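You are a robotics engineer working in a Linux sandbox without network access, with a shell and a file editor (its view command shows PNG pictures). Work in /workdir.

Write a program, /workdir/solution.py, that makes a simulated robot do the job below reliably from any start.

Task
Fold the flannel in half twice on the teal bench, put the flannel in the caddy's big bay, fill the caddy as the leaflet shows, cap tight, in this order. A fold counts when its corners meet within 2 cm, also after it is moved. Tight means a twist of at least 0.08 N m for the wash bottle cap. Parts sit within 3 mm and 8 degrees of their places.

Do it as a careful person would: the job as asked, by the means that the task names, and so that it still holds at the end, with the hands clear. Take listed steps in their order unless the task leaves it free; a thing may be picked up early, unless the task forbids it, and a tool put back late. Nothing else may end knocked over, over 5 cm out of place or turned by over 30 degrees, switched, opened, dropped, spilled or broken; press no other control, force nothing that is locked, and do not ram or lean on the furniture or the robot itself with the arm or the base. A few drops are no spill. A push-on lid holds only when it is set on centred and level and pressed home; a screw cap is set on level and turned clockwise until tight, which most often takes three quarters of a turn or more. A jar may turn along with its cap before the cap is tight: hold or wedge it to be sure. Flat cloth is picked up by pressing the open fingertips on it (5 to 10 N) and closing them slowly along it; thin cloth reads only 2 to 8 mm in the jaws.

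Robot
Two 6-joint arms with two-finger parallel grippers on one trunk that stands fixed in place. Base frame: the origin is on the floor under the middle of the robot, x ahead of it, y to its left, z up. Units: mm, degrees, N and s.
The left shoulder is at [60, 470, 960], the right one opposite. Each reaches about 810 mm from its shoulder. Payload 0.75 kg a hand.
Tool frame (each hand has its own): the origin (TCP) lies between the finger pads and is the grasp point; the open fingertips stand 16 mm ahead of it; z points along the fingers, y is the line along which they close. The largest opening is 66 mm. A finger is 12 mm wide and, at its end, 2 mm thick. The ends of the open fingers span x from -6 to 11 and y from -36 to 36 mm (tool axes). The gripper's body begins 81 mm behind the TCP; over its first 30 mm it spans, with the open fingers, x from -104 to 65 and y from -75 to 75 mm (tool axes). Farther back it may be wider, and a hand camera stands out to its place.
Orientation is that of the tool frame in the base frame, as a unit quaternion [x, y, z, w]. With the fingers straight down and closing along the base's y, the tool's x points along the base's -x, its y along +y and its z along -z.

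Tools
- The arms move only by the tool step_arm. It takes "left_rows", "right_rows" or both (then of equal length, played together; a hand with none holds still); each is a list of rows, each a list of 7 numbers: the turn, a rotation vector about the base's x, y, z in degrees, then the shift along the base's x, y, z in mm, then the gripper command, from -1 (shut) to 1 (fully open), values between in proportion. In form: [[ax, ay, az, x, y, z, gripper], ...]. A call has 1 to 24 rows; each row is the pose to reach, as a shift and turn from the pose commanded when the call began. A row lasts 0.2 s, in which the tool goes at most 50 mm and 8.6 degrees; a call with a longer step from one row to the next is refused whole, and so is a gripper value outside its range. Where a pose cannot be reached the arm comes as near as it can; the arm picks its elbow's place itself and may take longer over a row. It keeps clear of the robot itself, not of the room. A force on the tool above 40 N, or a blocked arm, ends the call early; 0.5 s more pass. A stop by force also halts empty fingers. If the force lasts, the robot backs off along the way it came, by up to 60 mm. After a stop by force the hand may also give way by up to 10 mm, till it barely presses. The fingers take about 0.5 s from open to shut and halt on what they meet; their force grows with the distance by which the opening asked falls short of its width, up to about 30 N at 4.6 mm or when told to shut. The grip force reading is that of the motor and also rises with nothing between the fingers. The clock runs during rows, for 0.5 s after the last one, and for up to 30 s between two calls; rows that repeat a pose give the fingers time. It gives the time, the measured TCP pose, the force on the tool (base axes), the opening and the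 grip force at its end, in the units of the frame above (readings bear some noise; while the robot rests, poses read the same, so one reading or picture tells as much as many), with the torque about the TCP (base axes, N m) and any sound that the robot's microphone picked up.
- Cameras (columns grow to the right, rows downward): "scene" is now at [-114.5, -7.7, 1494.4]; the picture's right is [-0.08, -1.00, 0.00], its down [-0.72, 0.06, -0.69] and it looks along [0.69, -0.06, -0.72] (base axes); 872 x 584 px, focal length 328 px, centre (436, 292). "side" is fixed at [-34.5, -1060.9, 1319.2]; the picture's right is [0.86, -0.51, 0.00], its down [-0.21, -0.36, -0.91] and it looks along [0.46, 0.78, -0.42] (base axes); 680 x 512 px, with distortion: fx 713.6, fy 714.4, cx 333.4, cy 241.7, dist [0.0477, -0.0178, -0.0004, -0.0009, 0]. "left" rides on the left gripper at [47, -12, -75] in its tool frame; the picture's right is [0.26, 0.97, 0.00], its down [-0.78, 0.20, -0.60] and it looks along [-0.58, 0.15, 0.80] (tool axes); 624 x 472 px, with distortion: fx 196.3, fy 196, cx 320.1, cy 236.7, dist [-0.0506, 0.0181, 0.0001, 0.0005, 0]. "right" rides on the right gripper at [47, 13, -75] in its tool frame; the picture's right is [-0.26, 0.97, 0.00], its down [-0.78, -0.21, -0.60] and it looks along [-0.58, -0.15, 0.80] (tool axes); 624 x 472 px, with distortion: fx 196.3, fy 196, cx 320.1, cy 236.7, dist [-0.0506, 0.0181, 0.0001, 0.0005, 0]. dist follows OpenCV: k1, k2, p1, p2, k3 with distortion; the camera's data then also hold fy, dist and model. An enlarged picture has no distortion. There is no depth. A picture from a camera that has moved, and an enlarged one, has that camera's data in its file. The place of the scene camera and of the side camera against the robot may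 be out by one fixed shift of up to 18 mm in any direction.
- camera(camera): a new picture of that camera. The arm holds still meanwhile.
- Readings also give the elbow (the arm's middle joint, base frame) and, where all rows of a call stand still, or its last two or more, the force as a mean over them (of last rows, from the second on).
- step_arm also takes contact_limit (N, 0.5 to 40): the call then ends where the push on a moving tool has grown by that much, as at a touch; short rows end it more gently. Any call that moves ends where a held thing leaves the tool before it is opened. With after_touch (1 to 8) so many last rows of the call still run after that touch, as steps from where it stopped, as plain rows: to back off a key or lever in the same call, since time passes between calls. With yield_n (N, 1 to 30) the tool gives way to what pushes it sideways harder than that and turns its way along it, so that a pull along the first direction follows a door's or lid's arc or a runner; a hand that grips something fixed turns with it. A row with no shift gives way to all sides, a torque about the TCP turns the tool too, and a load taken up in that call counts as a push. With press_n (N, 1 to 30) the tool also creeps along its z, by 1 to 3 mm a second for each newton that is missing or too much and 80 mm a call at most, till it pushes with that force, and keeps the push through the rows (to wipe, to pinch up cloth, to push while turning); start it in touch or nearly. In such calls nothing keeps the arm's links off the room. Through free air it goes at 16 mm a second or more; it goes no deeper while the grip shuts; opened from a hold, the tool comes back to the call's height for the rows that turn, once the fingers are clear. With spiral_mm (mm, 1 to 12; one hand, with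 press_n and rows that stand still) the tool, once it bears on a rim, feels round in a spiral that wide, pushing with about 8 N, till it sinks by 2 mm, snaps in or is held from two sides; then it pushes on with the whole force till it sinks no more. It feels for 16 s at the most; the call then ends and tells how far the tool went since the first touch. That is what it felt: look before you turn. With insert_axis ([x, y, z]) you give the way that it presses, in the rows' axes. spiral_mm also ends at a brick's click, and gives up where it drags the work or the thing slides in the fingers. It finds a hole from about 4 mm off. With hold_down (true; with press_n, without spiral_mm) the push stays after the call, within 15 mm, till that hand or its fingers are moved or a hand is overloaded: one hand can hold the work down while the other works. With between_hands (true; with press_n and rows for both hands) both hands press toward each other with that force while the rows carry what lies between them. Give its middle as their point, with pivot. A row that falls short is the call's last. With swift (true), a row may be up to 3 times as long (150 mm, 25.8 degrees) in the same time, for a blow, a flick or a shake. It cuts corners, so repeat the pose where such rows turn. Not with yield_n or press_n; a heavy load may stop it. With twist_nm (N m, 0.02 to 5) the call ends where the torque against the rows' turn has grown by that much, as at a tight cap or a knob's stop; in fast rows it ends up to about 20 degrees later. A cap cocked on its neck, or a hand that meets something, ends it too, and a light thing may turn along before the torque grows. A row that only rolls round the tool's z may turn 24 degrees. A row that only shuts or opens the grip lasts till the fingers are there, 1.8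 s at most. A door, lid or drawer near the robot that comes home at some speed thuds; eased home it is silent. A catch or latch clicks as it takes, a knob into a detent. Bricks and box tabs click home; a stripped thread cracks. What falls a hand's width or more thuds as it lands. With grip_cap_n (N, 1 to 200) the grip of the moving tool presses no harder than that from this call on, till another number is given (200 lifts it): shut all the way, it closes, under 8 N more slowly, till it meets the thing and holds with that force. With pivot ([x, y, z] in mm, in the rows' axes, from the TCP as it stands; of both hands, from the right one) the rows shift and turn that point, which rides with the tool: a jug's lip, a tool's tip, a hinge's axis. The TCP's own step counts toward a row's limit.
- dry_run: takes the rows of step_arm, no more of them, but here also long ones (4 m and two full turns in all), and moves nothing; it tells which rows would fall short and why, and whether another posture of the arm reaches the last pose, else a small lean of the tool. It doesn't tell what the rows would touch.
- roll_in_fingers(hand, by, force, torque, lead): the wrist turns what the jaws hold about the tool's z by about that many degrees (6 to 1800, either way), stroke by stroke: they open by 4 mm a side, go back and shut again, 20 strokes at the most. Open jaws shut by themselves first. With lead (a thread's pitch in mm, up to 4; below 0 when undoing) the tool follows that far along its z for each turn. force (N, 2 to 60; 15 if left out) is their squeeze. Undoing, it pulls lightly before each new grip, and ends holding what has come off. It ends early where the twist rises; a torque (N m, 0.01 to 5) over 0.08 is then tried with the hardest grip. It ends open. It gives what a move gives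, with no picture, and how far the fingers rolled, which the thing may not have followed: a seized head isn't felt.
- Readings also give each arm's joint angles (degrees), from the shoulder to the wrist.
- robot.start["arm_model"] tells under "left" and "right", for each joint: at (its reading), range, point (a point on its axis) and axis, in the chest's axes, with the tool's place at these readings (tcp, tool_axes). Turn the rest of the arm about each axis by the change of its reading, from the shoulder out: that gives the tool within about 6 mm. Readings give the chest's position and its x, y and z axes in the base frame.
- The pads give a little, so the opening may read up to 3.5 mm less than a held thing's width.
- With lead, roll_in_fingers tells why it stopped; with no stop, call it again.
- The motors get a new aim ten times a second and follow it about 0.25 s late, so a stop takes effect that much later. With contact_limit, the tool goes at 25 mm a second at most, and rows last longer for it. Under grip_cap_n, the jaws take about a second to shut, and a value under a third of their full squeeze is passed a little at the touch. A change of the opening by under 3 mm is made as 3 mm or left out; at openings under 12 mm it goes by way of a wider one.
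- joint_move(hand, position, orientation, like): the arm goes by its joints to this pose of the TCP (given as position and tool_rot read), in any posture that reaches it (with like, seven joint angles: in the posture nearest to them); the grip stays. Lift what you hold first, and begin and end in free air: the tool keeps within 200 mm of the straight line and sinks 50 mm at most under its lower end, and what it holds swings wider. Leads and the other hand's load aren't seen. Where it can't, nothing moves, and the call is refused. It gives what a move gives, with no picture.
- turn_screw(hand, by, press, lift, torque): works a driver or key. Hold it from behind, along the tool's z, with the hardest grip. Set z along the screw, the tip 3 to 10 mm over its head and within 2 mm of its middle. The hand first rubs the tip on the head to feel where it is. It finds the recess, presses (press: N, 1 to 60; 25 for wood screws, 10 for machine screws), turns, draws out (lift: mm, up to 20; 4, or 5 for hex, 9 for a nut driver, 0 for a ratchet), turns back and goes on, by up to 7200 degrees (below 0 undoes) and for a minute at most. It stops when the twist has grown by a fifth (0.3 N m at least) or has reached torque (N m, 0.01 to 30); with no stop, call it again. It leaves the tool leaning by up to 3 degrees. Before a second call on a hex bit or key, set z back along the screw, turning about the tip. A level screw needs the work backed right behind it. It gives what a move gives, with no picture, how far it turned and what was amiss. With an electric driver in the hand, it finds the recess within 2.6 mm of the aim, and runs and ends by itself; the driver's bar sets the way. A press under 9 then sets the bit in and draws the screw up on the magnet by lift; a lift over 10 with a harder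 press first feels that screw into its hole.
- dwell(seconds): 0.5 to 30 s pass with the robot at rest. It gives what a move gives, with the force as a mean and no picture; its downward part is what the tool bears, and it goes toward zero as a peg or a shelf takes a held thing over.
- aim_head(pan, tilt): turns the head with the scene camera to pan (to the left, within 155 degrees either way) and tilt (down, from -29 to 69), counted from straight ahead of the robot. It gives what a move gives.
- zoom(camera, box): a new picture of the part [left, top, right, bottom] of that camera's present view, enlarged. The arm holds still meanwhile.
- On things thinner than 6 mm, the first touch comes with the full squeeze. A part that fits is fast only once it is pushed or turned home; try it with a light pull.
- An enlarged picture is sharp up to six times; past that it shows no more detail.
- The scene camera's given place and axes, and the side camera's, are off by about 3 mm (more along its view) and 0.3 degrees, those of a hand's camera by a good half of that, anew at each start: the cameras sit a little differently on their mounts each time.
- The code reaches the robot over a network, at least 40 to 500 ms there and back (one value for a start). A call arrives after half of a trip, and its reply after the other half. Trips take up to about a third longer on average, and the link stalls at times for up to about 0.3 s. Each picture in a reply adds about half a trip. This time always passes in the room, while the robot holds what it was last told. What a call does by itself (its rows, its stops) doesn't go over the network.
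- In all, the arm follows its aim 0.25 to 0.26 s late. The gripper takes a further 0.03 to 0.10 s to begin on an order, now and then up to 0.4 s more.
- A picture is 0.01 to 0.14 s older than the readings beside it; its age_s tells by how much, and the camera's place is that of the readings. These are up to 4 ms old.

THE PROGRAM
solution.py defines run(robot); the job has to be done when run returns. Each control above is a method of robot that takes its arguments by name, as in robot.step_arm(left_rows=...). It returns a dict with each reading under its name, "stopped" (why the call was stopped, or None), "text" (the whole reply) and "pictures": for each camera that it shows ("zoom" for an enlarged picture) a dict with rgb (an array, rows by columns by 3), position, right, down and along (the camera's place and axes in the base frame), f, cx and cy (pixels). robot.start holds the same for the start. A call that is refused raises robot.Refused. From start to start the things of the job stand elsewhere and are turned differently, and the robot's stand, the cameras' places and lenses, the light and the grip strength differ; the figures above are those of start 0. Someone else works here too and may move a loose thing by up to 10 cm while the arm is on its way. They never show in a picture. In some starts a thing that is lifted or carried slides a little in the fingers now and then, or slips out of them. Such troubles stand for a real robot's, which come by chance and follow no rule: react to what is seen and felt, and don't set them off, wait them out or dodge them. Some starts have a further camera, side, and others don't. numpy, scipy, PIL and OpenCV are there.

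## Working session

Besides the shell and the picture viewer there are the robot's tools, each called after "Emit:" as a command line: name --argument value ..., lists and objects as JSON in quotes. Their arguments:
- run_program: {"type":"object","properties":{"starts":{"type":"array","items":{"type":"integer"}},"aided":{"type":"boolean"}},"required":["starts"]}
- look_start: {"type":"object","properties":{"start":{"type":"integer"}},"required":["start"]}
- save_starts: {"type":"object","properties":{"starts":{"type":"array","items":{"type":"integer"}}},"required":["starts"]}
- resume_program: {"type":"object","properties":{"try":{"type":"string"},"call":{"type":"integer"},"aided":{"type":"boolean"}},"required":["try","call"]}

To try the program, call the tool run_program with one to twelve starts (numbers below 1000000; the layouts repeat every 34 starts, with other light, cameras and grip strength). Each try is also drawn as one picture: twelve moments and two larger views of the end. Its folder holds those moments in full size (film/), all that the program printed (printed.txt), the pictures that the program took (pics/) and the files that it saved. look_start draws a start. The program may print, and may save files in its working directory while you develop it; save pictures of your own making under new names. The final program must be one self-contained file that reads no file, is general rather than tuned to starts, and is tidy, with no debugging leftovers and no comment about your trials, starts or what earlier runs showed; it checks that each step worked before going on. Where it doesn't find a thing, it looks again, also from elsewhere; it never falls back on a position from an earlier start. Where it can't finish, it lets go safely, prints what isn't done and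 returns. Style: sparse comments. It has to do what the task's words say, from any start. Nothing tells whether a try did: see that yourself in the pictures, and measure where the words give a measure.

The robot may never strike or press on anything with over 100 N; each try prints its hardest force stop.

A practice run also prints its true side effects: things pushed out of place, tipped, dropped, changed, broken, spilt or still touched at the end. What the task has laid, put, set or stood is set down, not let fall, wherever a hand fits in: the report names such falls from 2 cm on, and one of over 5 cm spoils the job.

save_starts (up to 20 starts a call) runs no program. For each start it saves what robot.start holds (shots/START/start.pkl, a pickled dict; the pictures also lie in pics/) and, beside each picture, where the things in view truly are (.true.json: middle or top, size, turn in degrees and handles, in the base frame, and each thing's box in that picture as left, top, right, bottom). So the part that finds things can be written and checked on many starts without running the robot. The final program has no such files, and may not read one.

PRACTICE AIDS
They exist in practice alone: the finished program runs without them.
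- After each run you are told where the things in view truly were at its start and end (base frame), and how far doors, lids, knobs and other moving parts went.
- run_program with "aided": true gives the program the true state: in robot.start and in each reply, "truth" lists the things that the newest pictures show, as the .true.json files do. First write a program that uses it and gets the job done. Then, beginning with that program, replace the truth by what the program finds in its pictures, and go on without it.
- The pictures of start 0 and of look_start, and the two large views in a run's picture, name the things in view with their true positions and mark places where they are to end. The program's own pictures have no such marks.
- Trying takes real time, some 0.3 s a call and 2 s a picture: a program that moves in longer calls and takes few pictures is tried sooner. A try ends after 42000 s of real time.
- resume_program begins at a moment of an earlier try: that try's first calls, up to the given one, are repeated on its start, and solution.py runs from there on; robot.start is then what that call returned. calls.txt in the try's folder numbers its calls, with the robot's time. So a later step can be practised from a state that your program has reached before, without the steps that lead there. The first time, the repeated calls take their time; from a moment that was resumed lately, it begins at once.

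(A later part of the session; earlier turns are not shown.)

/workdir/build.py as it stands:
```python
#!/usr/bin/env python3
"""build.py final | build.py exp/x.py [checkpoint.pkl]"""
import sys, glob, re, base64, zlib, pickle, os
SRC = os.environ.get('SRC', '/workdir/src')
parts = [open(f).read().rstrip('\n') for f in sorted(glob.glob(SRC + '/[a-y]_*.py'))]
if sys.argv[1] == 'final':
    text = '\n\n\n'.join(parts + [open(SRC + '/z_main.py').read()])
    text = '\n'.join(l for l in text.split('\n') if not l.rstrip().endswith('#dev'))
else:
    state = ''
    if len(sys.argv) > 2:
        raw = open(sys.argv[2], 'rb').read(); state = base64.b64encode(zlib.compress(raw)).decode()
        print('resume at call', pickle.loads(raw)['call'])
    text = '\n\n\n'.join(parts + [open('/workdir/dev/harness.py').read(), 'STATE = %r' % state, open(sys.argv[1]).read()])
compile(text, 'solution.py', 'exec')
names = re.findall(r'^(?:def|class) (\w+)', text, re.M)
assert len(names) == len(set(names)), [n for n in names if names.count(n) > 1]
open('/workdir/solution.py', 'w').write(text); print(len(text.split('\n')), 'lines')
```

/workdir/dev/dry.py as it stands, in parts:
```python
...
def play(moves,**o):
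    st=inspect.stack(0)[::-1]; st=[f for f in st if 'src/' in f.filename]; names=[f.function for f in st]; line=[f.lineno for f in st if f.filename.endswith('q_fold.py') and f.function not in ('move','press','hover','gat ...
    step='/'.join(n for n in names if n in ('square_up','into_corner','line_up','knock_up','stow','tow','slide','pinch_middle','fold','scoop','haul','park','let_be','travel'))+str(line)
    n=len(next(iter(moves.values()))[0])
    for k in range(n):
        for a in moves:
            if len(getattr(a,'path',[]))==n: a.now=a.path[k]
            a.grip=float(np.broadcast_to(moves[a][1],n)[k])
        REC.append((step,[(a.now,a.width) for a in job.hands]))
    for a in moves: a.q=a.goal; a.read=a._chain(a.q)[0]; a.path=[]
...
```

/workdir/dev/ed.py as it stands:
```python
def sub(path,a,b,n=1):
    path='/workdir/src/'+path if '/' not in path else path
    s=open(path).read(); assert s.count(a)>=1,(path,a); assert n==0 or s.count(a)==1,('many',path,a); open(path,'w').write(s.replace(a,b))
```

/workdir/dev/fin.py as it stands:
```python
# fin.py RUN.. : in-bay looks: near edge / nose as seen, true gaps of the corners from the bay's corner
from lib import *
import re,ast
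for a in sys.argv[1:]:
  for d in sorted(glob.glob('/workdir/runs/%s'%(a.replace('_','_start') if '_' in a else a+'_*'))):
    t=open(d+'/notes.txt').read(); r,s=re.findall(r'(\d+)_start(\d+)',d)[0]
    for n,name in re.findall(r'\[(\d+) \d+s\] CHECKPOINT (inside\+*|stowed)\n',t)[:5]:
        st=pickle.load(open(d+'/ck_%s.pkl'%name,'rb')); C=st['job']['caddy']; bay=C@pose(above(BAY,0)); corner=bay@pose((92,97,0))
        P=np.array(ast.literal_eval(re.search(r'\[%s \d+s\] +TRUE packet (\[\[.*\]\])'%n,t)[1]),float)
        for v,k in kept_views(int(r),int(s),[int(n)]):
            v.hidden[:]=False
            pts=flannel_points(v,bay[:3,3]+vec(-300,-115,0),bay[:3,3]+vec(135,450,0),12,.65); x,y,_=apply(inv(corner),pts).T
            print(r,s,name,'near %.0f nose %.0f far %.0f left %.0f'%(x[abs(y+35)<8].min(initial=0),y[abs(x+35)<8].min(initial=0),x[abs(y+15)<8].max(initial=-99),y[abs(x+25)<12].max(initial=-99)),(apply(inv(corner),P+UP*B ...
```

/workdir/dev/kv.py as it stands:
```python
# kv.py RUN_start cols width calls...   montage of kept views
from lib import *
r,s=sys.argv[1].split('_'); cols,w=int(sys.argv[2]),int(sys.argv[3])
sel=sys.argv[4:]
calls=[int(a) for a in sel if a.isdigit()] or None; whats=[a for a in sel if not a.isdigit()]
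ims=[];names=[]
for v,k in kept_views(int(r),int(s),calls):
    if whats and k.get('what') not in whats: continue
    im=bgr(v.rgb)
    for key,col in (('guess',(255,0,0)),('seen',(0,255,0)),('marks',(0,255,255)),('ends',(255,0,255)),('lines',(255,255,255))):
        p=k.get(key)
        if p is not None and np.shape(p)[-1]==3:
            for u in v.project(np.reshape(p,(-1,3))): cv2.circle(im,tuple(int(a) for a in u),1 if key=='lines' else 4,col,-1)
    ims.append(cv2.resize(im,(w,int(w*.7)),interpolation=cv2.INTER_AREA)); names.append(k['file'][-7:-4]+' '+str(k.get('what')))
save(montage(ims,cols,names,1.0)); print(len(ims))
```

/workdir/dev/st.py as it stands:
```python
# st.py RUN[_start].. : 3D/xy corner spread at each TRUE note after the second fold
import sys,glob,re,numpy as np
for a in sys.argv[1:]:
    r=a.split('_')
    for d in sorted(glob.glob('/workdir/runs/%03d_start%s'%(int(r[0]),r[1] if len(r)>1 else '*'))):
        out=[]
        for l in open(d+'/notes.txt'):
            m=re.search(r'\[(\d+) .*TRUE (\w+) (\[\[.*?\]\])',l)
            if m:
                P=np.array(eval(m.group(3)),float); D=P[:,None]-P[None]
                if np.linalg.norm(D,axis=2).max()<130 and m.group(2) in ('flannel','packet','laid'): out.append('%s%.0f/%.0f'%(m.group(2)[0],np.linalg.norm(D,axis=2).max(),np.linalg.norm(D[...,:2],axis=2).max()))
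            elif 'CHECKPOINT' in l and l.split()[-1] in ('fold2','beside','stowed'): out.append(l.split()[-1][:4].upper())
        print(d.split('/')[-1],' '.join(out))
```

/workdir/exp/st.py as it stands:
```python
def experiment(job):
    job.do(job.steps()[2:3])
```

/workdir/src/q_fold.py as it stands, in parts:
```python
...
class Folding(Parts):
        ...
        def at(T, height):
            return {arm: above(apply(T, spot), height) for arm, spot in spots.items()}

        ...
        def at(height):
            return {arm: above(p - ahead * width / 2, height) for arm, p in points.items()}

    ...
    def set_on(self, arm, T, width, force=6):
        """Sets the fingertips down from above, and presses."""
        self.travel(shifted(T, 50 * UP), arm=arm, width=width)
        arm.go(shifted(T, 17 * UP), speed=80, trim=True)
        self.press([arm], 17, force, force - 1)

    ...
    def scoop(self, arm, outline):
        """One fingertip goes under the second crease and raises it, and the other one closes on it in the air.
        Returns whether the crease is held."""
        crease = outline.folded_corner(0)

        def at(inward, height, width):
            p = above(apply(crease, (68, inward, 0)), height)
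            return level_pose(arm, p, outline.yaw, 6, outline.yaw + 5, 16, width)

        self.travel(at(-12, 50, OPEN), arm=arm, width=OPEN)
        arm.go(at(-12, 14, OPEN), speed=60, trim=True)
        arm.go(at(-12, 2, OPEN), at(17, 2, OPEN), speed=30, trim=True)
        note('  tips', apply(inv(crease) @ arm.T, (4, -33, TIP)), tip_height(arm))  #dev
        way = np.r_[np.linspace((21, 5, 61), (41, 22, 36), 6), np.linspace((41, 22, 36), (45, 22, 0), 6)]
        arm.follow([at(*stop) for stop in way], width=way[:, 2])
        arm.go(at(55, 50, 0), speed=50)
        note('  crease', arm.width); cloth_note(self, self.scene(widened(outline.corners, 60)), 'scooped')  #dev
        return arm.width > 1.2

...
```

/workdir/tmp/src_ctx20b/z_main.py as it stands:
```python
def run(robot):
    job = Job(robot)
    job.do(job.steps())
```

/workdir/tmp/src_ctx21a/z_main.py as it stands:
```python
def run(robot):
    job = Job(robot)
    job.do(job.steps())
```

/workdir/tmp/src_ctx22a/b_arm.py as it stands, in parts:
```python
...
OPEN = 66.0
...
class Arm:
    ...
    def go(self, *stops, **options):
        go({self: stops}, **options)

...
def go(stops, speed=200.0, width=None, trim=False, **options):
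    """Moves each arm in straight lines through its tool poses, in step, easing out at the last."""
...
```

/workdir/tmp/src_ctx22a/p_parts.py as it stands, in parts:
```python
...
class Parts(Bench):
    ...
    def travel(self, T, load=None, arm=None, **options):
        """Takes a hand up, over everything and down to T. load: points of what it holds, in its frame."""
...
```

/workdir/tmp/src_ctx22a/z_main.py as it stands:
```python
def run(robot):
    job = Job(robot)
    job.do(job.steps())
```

Emit:
resume_program --try "168_start15" --call 198 --aided true

```text
start 15: the program ran to its end; ended at 531 s after 62 calls; force stops 0; side effects: none; picture: runs/172_start15/film.png
truly, at the start (base frame, mm): flannel middle [414.0, 344.0, 741.0], its own corners [[254.0, 497.0, 741.0], [261.0, 195.0, 741.0], [565.0, 197.0, 741.0], [557.0, 499.0, 743.0]], 100% lying open; teal bench top [570.0, 130.0, 740.0], turned -90.0 degrees; caddy's big bay top [501.0, -20.0, 748.0], turned -90.0 degrees; velvet record brush middle [275.0, -199.0, 758.0], turned -90.0 degrees; record wash bottle middle [458.0, -365.0, 780.0], turned -154.0 degrees; record weight middle [426.0, -211.0, 758.0], turned -7.0 degrees; spindle adapter middle [407.0, -293.0, 749.0], turned -106.0 degrees; spindle adapter middle [500.0, -294.0, 749.0], turned 142.0 degrees; stylus brush middle [687.0, -267.0, 760.0], turned -93.0 degrees; wash bottle cap middle [323.0, -340.0, 749.0], turned 97.0 degrees; record care caddy middle [435.0, -20.0, 761.0], turned -90.0 degrees; brush stand middle [545.0, -185.0, 749.0], turned 180.0 degrees; leaflet middle [761.0, 34.0, 873.0], turned -85.0 degrees
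truly, at the end (base frame, mm): flannel middle [522.0, 20.0, 755.0], its own corners [[593.0, 74.0, 749.0], [588.0, 76.0, 751.0], [586.0, 75.0, 750.0], [588.0, 74.0, 749.0]], 23% lying open; teal bench top [570.0, 130.0, 740.0], turned -90.0 degrees; caddy's big bay top [501.0, -20.0, 748.0], turned -90.0 degrees; velvet record brush middle [275.0, -199.0, 758.0], turned -90.0 degrees; record wash bottle middle [458.0, -365.0, 780.0], turned -154.0 degrees; record weight middle [426.0, -211.0, 758.0], turned -7.0 degrees; spindle adapter middle [407.0, -293.0, 749.0], turned -106.0 degrees; spindle adapter middle [500.0, -294.0, 749.0], turned 142.0 degrees; stylus brush middle [687.0, -267.0, 760.0], turned -93.0 degrees; wash bottle cap middle [323.0, -340.0, 749.0], turned 97.0 degrees; brush stand middle [545.0, -185.0, 749.0], turned 180.0 degrees
```

```bash
cd /workdir/dev; python3 pk.py 172 | tail -8; python3 fin.py 172; grep -E "  tips \[ ?-?[0-9]|crease|STOP" ../runs/172_start15/notes.txt | cut -c1-130; grep -E "TRUE (hauled|packet|dragged)" ../runs/172_start15/notes.txt | cut -c1-30
```

```text
172_start15 
  199 q0 y38 148x156 7,9 16,7 11,6 t21 m17 s  X
  214 q0 y37 151x156 9,10 17,9 13,8 t21 m19 s 
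  234 q0 y30 149x156 9,10 18,9 15,8 t20 m20 s  X
  250 q0 y-7 154x156 3,4 6,5 5,5 t29 m8 s  K(148,-153,-169)
  260 q0 y-1 161x129 0,5 1,7 2,5 t39 m7 s  stowed [145.
172 15 inside near -142 nose -185 far -99 left -41 [[-1, -52, 0], [-5, -48, 0], [-5, -45, 1], [-5, -46, 3]]
172 15 stowed near -146 nose -120 far 15 left -0 [[-1, -3, 0], [-6, -3, 0], [-8, -2, 1], [-6, -1, 2]]
[202 419s]   tips [68.52 15.    3.35] 2.89 [ 0.08  0.28 -0.96] [ 7.  -5.9 -3.3]
[204 422s]   tips [67.22 39.17 24.59]
[206 424s]   tips [68.29 45.6  23.53]
[208 425s]   crease 0.00
[237 483s]   tips [67.89 14.9   3.09] 2.47
[239 487s]   crease 2.80
[199 411s]    TRUE packet [[39
[214 434s]    TRUE packet [[37
[234 474s]    TRUE packet [[39
[243 494s]    TRUE hauled [[57
[245 497s]    TRUE hauled [[58
[250 508s]    TRUE packet [[58
[256 523s]    TRUE dragged [[5
[260 531s]    TRUE packet [[58
```

```bash
cd /workdir/dev; python3 kv.py 172_15 3 480 pushed scooped pinched hauled
```

```text
6
```

View /workdir/tmp/a.png

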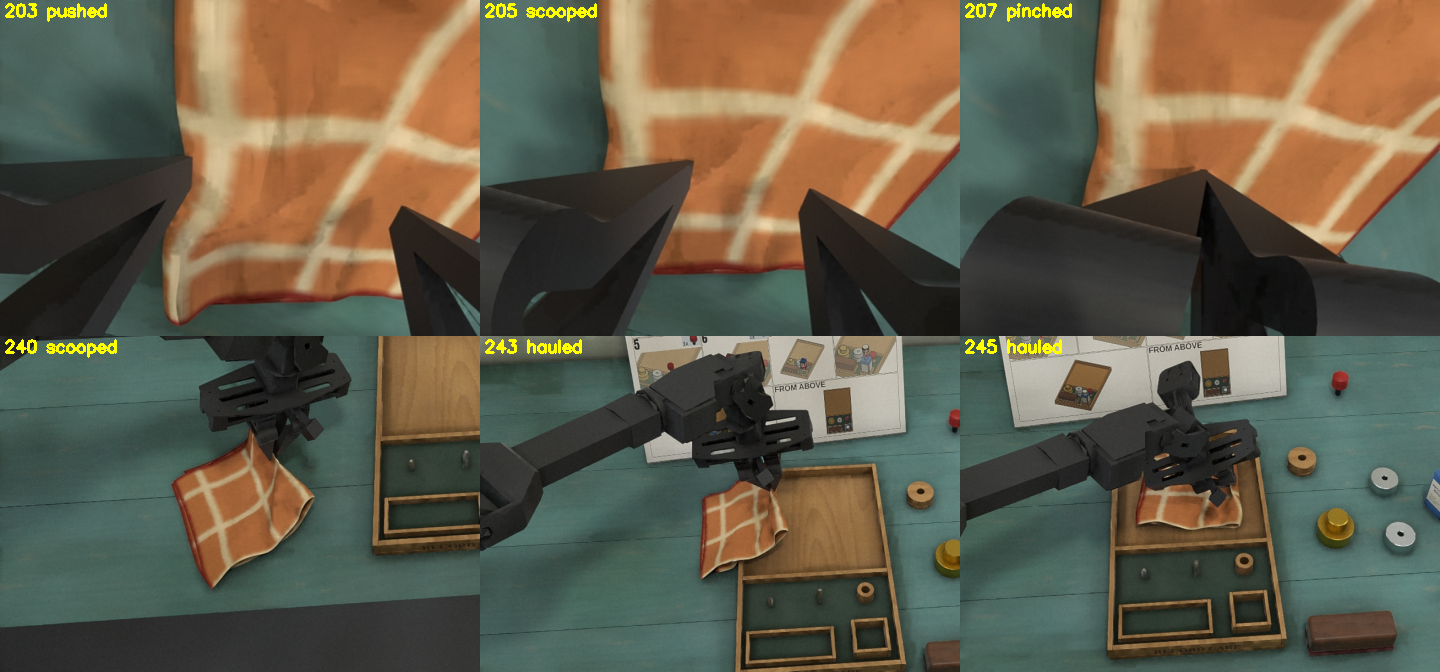

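```bash
cd /workdir/dev; cat > /tmp/e.py <<'EOF'
from ed import sub
sub('q_fold.py', '''        self.travel(at(-12, 50, OPEN), arm=arm, width=OPEN)
        arm.go(at(-12, 14, OPEN), speed=60, trim=True)
        arm.go(at(-12, 2, OPEN), at(17, 2, OPEN), speed=30, trim=True)
''', '''        self.set_on(arm, at(-12, 0, OPEN), OPEN, 2)
        arm.go(at(19, 0, OPEN), speed=30)
''')
sub('q_fold.py', '''np.r_[np.linspace((21, 5, 61), (41, 22, 36), 6), np.linspace((41, 22, 36), (45, 22, 0), 6)]''', '''np.r_[np.linspace((22, 2, 61), (42, 20, 36), 6), np.linspace((42, 20, 36), (46, 22, 0), 6)]''')
sub('q_fold.py', '''outline.yaw + 5, 16, width)''', '''outline.yaw + 5, 18, width)''')
EOF
python3 - < /tmp/e.py; cd ..; ./build.py exp/st.py runs/168_start15/ck_beside.pkl
```

```text
resume at call 198
2256 lines
```

Emit:
resume_program --try "168_start15" --call 198 --aided true

```text
start 15: the program ran to its end; ended at 494 s after 40 calls; force stops 0; side effects: none; picture: runs/173_start15/film.png
truly, at the start (base frame, mm): flannel middle [414.0, 344.0, 741.0], its own corners [[254.0, 497.0, 741.0], [261.0, 195.0, 741.0], [565.0, 197.0, 741.0], [557.0, 499.0, 743.0]], 100% lying open; teal bench top [570.0, 130.0, 740.0], turned -90.0 degrees; caddy's big bay top [501.0, -20.0, 748.0], turned -90.0 degrees; velvet record brush middle [275.0, -199.0, 758.0], turned -90.0 degrees; record wash bottle middle [458.0, -365.0, 780.0], turned -154.0 degrees; record weight middle [426.0, -211.0, 758.0], turned -7.0 degrees; spindle adapter middle [407.0, -293.0, 749.0], turned -106.0 degrees; spindle adapter middle [500.0, -294.0, 749.0], turned 142.0 degrees; stylus brush middle [687.0, -267.0, 760.0], turned -93.0 degrees; wash bottle cap middle [323.0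, -340.0, 749.0], turned 97.0 degrees; record care caddy middle [435.0, -20.0, 761.0], turned -90.0 degrees; brush stand middle [545.0, -185.0, 749.0], turned 180.0 degrees; leaflet middle [761.0, 34.0, 873.0], turned -85.0 degrees
truly, at the end (base frame, mm): flannel middle [527.0, 21.0, 756.0], its own corners [[593.0, 73.0, 749.0], [592.0, 76.0, 751.0], [590.0, 75.0, 749.0], [592.0, 74.0, 749.0]], 22% lying open; teal bench top [570.0, 130.0, 740.0], turned -90.0 degrees; caddy's big bay top [502.0, -20.0, 748.0], turned -90.0 degrees; velvet record brush middle [275.0, -199.0, 758.0], turned -90.0 degrees; record wash bottle middle [458.0, -365.0, 780.0], turned -154.0 degrees; record weight middle [426.0, -211.0, 758.0], turned -7.0 degrees; spindle adapter middle [407.0, -293.0, 749.0], turned -106.0 degrees; spindle adapter middle [500.0, -294.0, 749.0], turned 142.0 degrees; stylus brush middle [687.0, -267.0, 760.0], turned -93.0 degrees; wash bottle cap middle [323.0, -340.0, 749.0], turned 97.0 degrees; brush stand middle [545.0, -185.0, 749.0], turned 180.0 degrees
```

```bash
cd /workdir; ./build.py exp/st.py runs/168_start2/ck_beside.pkl
```

```text
resume at call 189
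2256 lines
```

Emit:
resume_program --try "168_start2" --call 189 --aided true

```text
start 2: the program ran to its end; ended at 541 s after 71 calls; force stops 0; side effects: none; picture: runs/174_start2/film.png
truly, at the start (base frame, mm): flannel middle [479.0, 171.0, 741.0], its own corners [[301.0, 303.0, 741.0], [347.0, 6.0, 741.0], [647.0, 44.0, 741.0], [602.0, 343.0, 743.0]], 100% lying open; teal bench top [570.0, 30.0, 740.0], turned -90.0 degrees; caddy's big bay top [501.0, -120.0, 748.0], turned -90.0 degrees; velvet record brush middle [469.0, -365.0, 758.0], turned 143.0 degrees; record wash bottle middle [564.0, -380.0, 780.0], turned 85.0 degrees; record weight middle [645.0, -340.0, 758.0], turned 82.0 degrees; spindle adapter middle [305.0, -300.0, 749.0], turned -61.0 degrees; spindle adapter middle [351.0, -424.0, 749.0], turned -62.0 degrees; stylus brush middle [466.0, -280.0, 760.0], turned -121.0 degrees; wash bottle cap middle [417.0, -254.0, 749.0], turned 8.0 degrees; record care caddy middle [435.0, -120.0, 761.0], turned -90.0 degrees; brush stand middle [545.0, -285.0, 749.0], turned 180.0 degrees
truly, at the end (base frame, mm): flannel middle [521.0, -84.0, 755.0], its own corners [[593.0, -27.0, 749.0], [590.0, -24.0, 760.0], [591.0, -24.0, 749.0], [593.0, -26.0, 752.0]], 25% lying open; teal bench top [570.0, 30.0, 740.0], turned -90.0 degrees; caddy's big bay top [501.0, -120.0, 748.0], turned -90.0 degrees; velvet record brush middle [469.0, -365.0, 758.0], turned 143.0 degrees; record wash bottle middle [564.0, -380.0, 780.0], turned 85.0 degrees; record weight middle [645.0, -340.0, 758.0], turned 82.0 degrees; spindle adapter middle [305.0, -300.0, 749.0], turned -61.0 degrees; spindle adapter middle [351.0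, -424.0, 749.0], turned -62.0 degrees; stylus brush middle [466.0, -280.0, 760.0], turned -121.0 degrees; wash bottle cap middle [417.0, -254.0, 749.0], turned 8.0 degrees; brush stand middle [545.0, -285.0, 749.0], turned 180.0 degrees
```

```bash
cd /workdir; ./build.py exp/st.py runs/168_start6/ck_beside.pkl
```

```text
resume at call 189
2256 lines
```

Emit:
resume_program --try "168_start6" --call 189 --aided true

```text
start 6: the program ran to its end; ended at 537 s after 38 calls; force stops 0; side effects: none; picture: runs/175_start6/film.png
truly, at the start (base frame, mm): flannel middle [492.0, 287.0, 741.0], its own corners [[321.0, 427.0, 741.0], [351.0, 127.0, 741.0], [654.0, 151.0, 741.0], [623.0, 452.0, 743.0]], 100% lying open; teal bench top [620.0, 80.0, 740.0], turned -90.0 degrees; caddy's big bay top [551.0, -70.0, 748.0], turned -90.0 degrees; velvet record brush middle [372.0, -266.0, 758.0], turned 72.0 degrees; record wash bottle middle [409.0, -362.0, 780.0], turned -19.0 degrees; record weight middle [497.0, -355.0, 758.0], turned 144.0 degrees; spindle adapter middle [519.0, -226.0, 749.0], turned -63.0 degrees; spindle adapter middle [686.0, -356.0, 749.0], turned -48.0 degrees; stylus brush middle [657.0, -205.0, 760.0], turned -172.0 degrees; wash bottle cap middle [499.0, -288.0, 749.0], turned -121.0 degrees; record care caddy middle [485.0, -70.0, 761.0], turned -90.0 degrees; brush stand middle [595.0, -235.0, 749.0], turned 180.0 degrees
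truly, at the end (base frame, mm): flannel middle [576.0, -32.0, 755.0], its own corners [[643.0, 23.0, 749.0], [643.0, 26.0, 751.0], [643.0, 24.0, 750.0], [639.0, 23.0, 749.0]], 23% lying open; teal bench top [620.0, 80.0, 740.0], turned -90.0 degrees; caddy's big bay top [551.0, -70.0, 748.0], turned -90.0 degrees; velvet record brush middle [372.0, -266.0, 758.0], turned 72.0 degrees; record wash bottle middle [409.0, -362.0, 780.0], turned -19.0 degrees; record weight middle [497.0, -355.0, 758.0], turned 144.0 degrees; spindle adapter middle [519.0, -226.0, 749.0], turned -63.0 degrees; spindle adapter middle [686.0, -356.0, 749.0], turned -48.0 degrees; stylus brush middle [657.0, -205.0, 760.0], turned -172.0 degrees; wash bottle cap middle [499.0, -288.0, 749.0], turned -121.0 degrees; brush stand middle [595.0, -235.0, 749.0], turned 180.0 degrees
```

```bash
cd /workdir/dev; for r in 173 174 175; do python3 pk.py $r | tail -8; python3 fin.py $r; grep -E "  tips \[ ?-?[0-9]|crease|STOP" ../runs/${r}_*/notes.txt | cut -c1-130; done
```

```text
173_start15 
  199 q0 y38 148x156 7,9 16,7 11,6 t21 m17 s  X
  216 q0 y-8 153x155 2,3 5,4 4,4 t27 m6 s  K(148,-155,-166)
  226 q0 y4 171x133 1,8 3,10 3,9 t33 m10 s  K(135,-144,-134)
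  238 q0 y-90 124x163 -1,1 -3,2 -1,3 t37 m4 s  stowed [135.
173 15 inside near -139 nose -186 far -99 left -41 [[-1, -52, 0], [-4, -50, 1], [-4, -47, 2], [-4, -48, 3]]
173 15 inside+ near -152 nose -125 far 7 left -0 [[-5, -3, 0], [-13, -3, 0], [-15, -1, 1], [-14, -1, 3]]
173 15 stowed near -136 nose -118 far 21 left -0 [[-1, -4, 0], [-2, -3, 0], [-4, -2, 0], [-2, -1, 2]]
[203 421s]   tips [67.18 16.95  1.25] 0.66
[205 425s]   crease 2.90
174_start2 
  190 q0 y37 148x162 9,3 29,5 26,6 t22 m29 s  X
  207 q0 y3 150x170 4,4 26,8 16,5 t46 m28 s  K(160,-149,-198)
  218 q0 y-1 159x143 1,0 2,3 14,3 t40 m24 s 
  228 q0 y1 146x167 4,2 28,4 21,6 t41 m28 s  K(155,-163,-166)
  239 q0 y-1 156x143 2,1 3,3 14,3 t39 m23 s 
  249 q0 y3 153x166 2,3 27,4 21,6 t34 m27 s  K(154,-156,-160)
  260 q0 y-2 161x135 1,0 3,2 3,3 t38 m12 s  stowed [140.
174 2 inside near -169 nose -193 far -99 left -39 [[-12, -67, 0], [-16, -63, 2], [-21, -41, 0], [-18, -51, 3]]
174 2 inside+ near -173 nose -172 far -34 left -13 [[-26, -42, 0], [-28, -38, 1], [-31, -14, 0], [-32, -21, 2]]
174 2 inside++ near -165 nose -157 far -28 left -8 [[-21, -36, 0], [-24, -34, 2], [-26, -9, 0], [-28, -15, 2]]
174 2 stowed near -141 nose -124 far 18 left -0 [[0, -5, 0], [0, -4, 3], [-2, -2, 0], [-3, -2, 11]]
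[194 410s]   tips [68.39 17.55  1.1 ] 0.29
[196 414s]   crease 3.30
175_start6 
  190 q0 y37 149x164 13,7 31,6 30,5 t22 m31 s  X
  206 q0 y11 158x152 8,10 10,4 11,4 t31 m13 s  K(150,-148,-187)
  216 q0 y2 170x132 0,11 -1,6 0,4 t31 m11 s  K(132,-152,-132)
  227 q0 y-1 161x131 0,4 1,0 3,0 t36 m5 s  stowed [142.
175 6 inside near -176 nose -165 far -46 left -89 [[-43, -31, 0], [-54, -25, 1], [-49, -22, 3], [-49, -21, 5]]
175 6 inside+ near -156 nose -127 far 6 left 0 [[-11, -1, 0], [-22, -1, 1], [-17, -2, 4], [-15, -1, 6]]
175 6 stowed near -142 nose -121 far 20 left -1 [[0, -4, 0], [-4, -4, 0], [0, -3, 1], [0, -1, 2]]
[194 459s]   tips [67.7  13.74  1.62] -0.96
[196 463s]   crease 3.20
```

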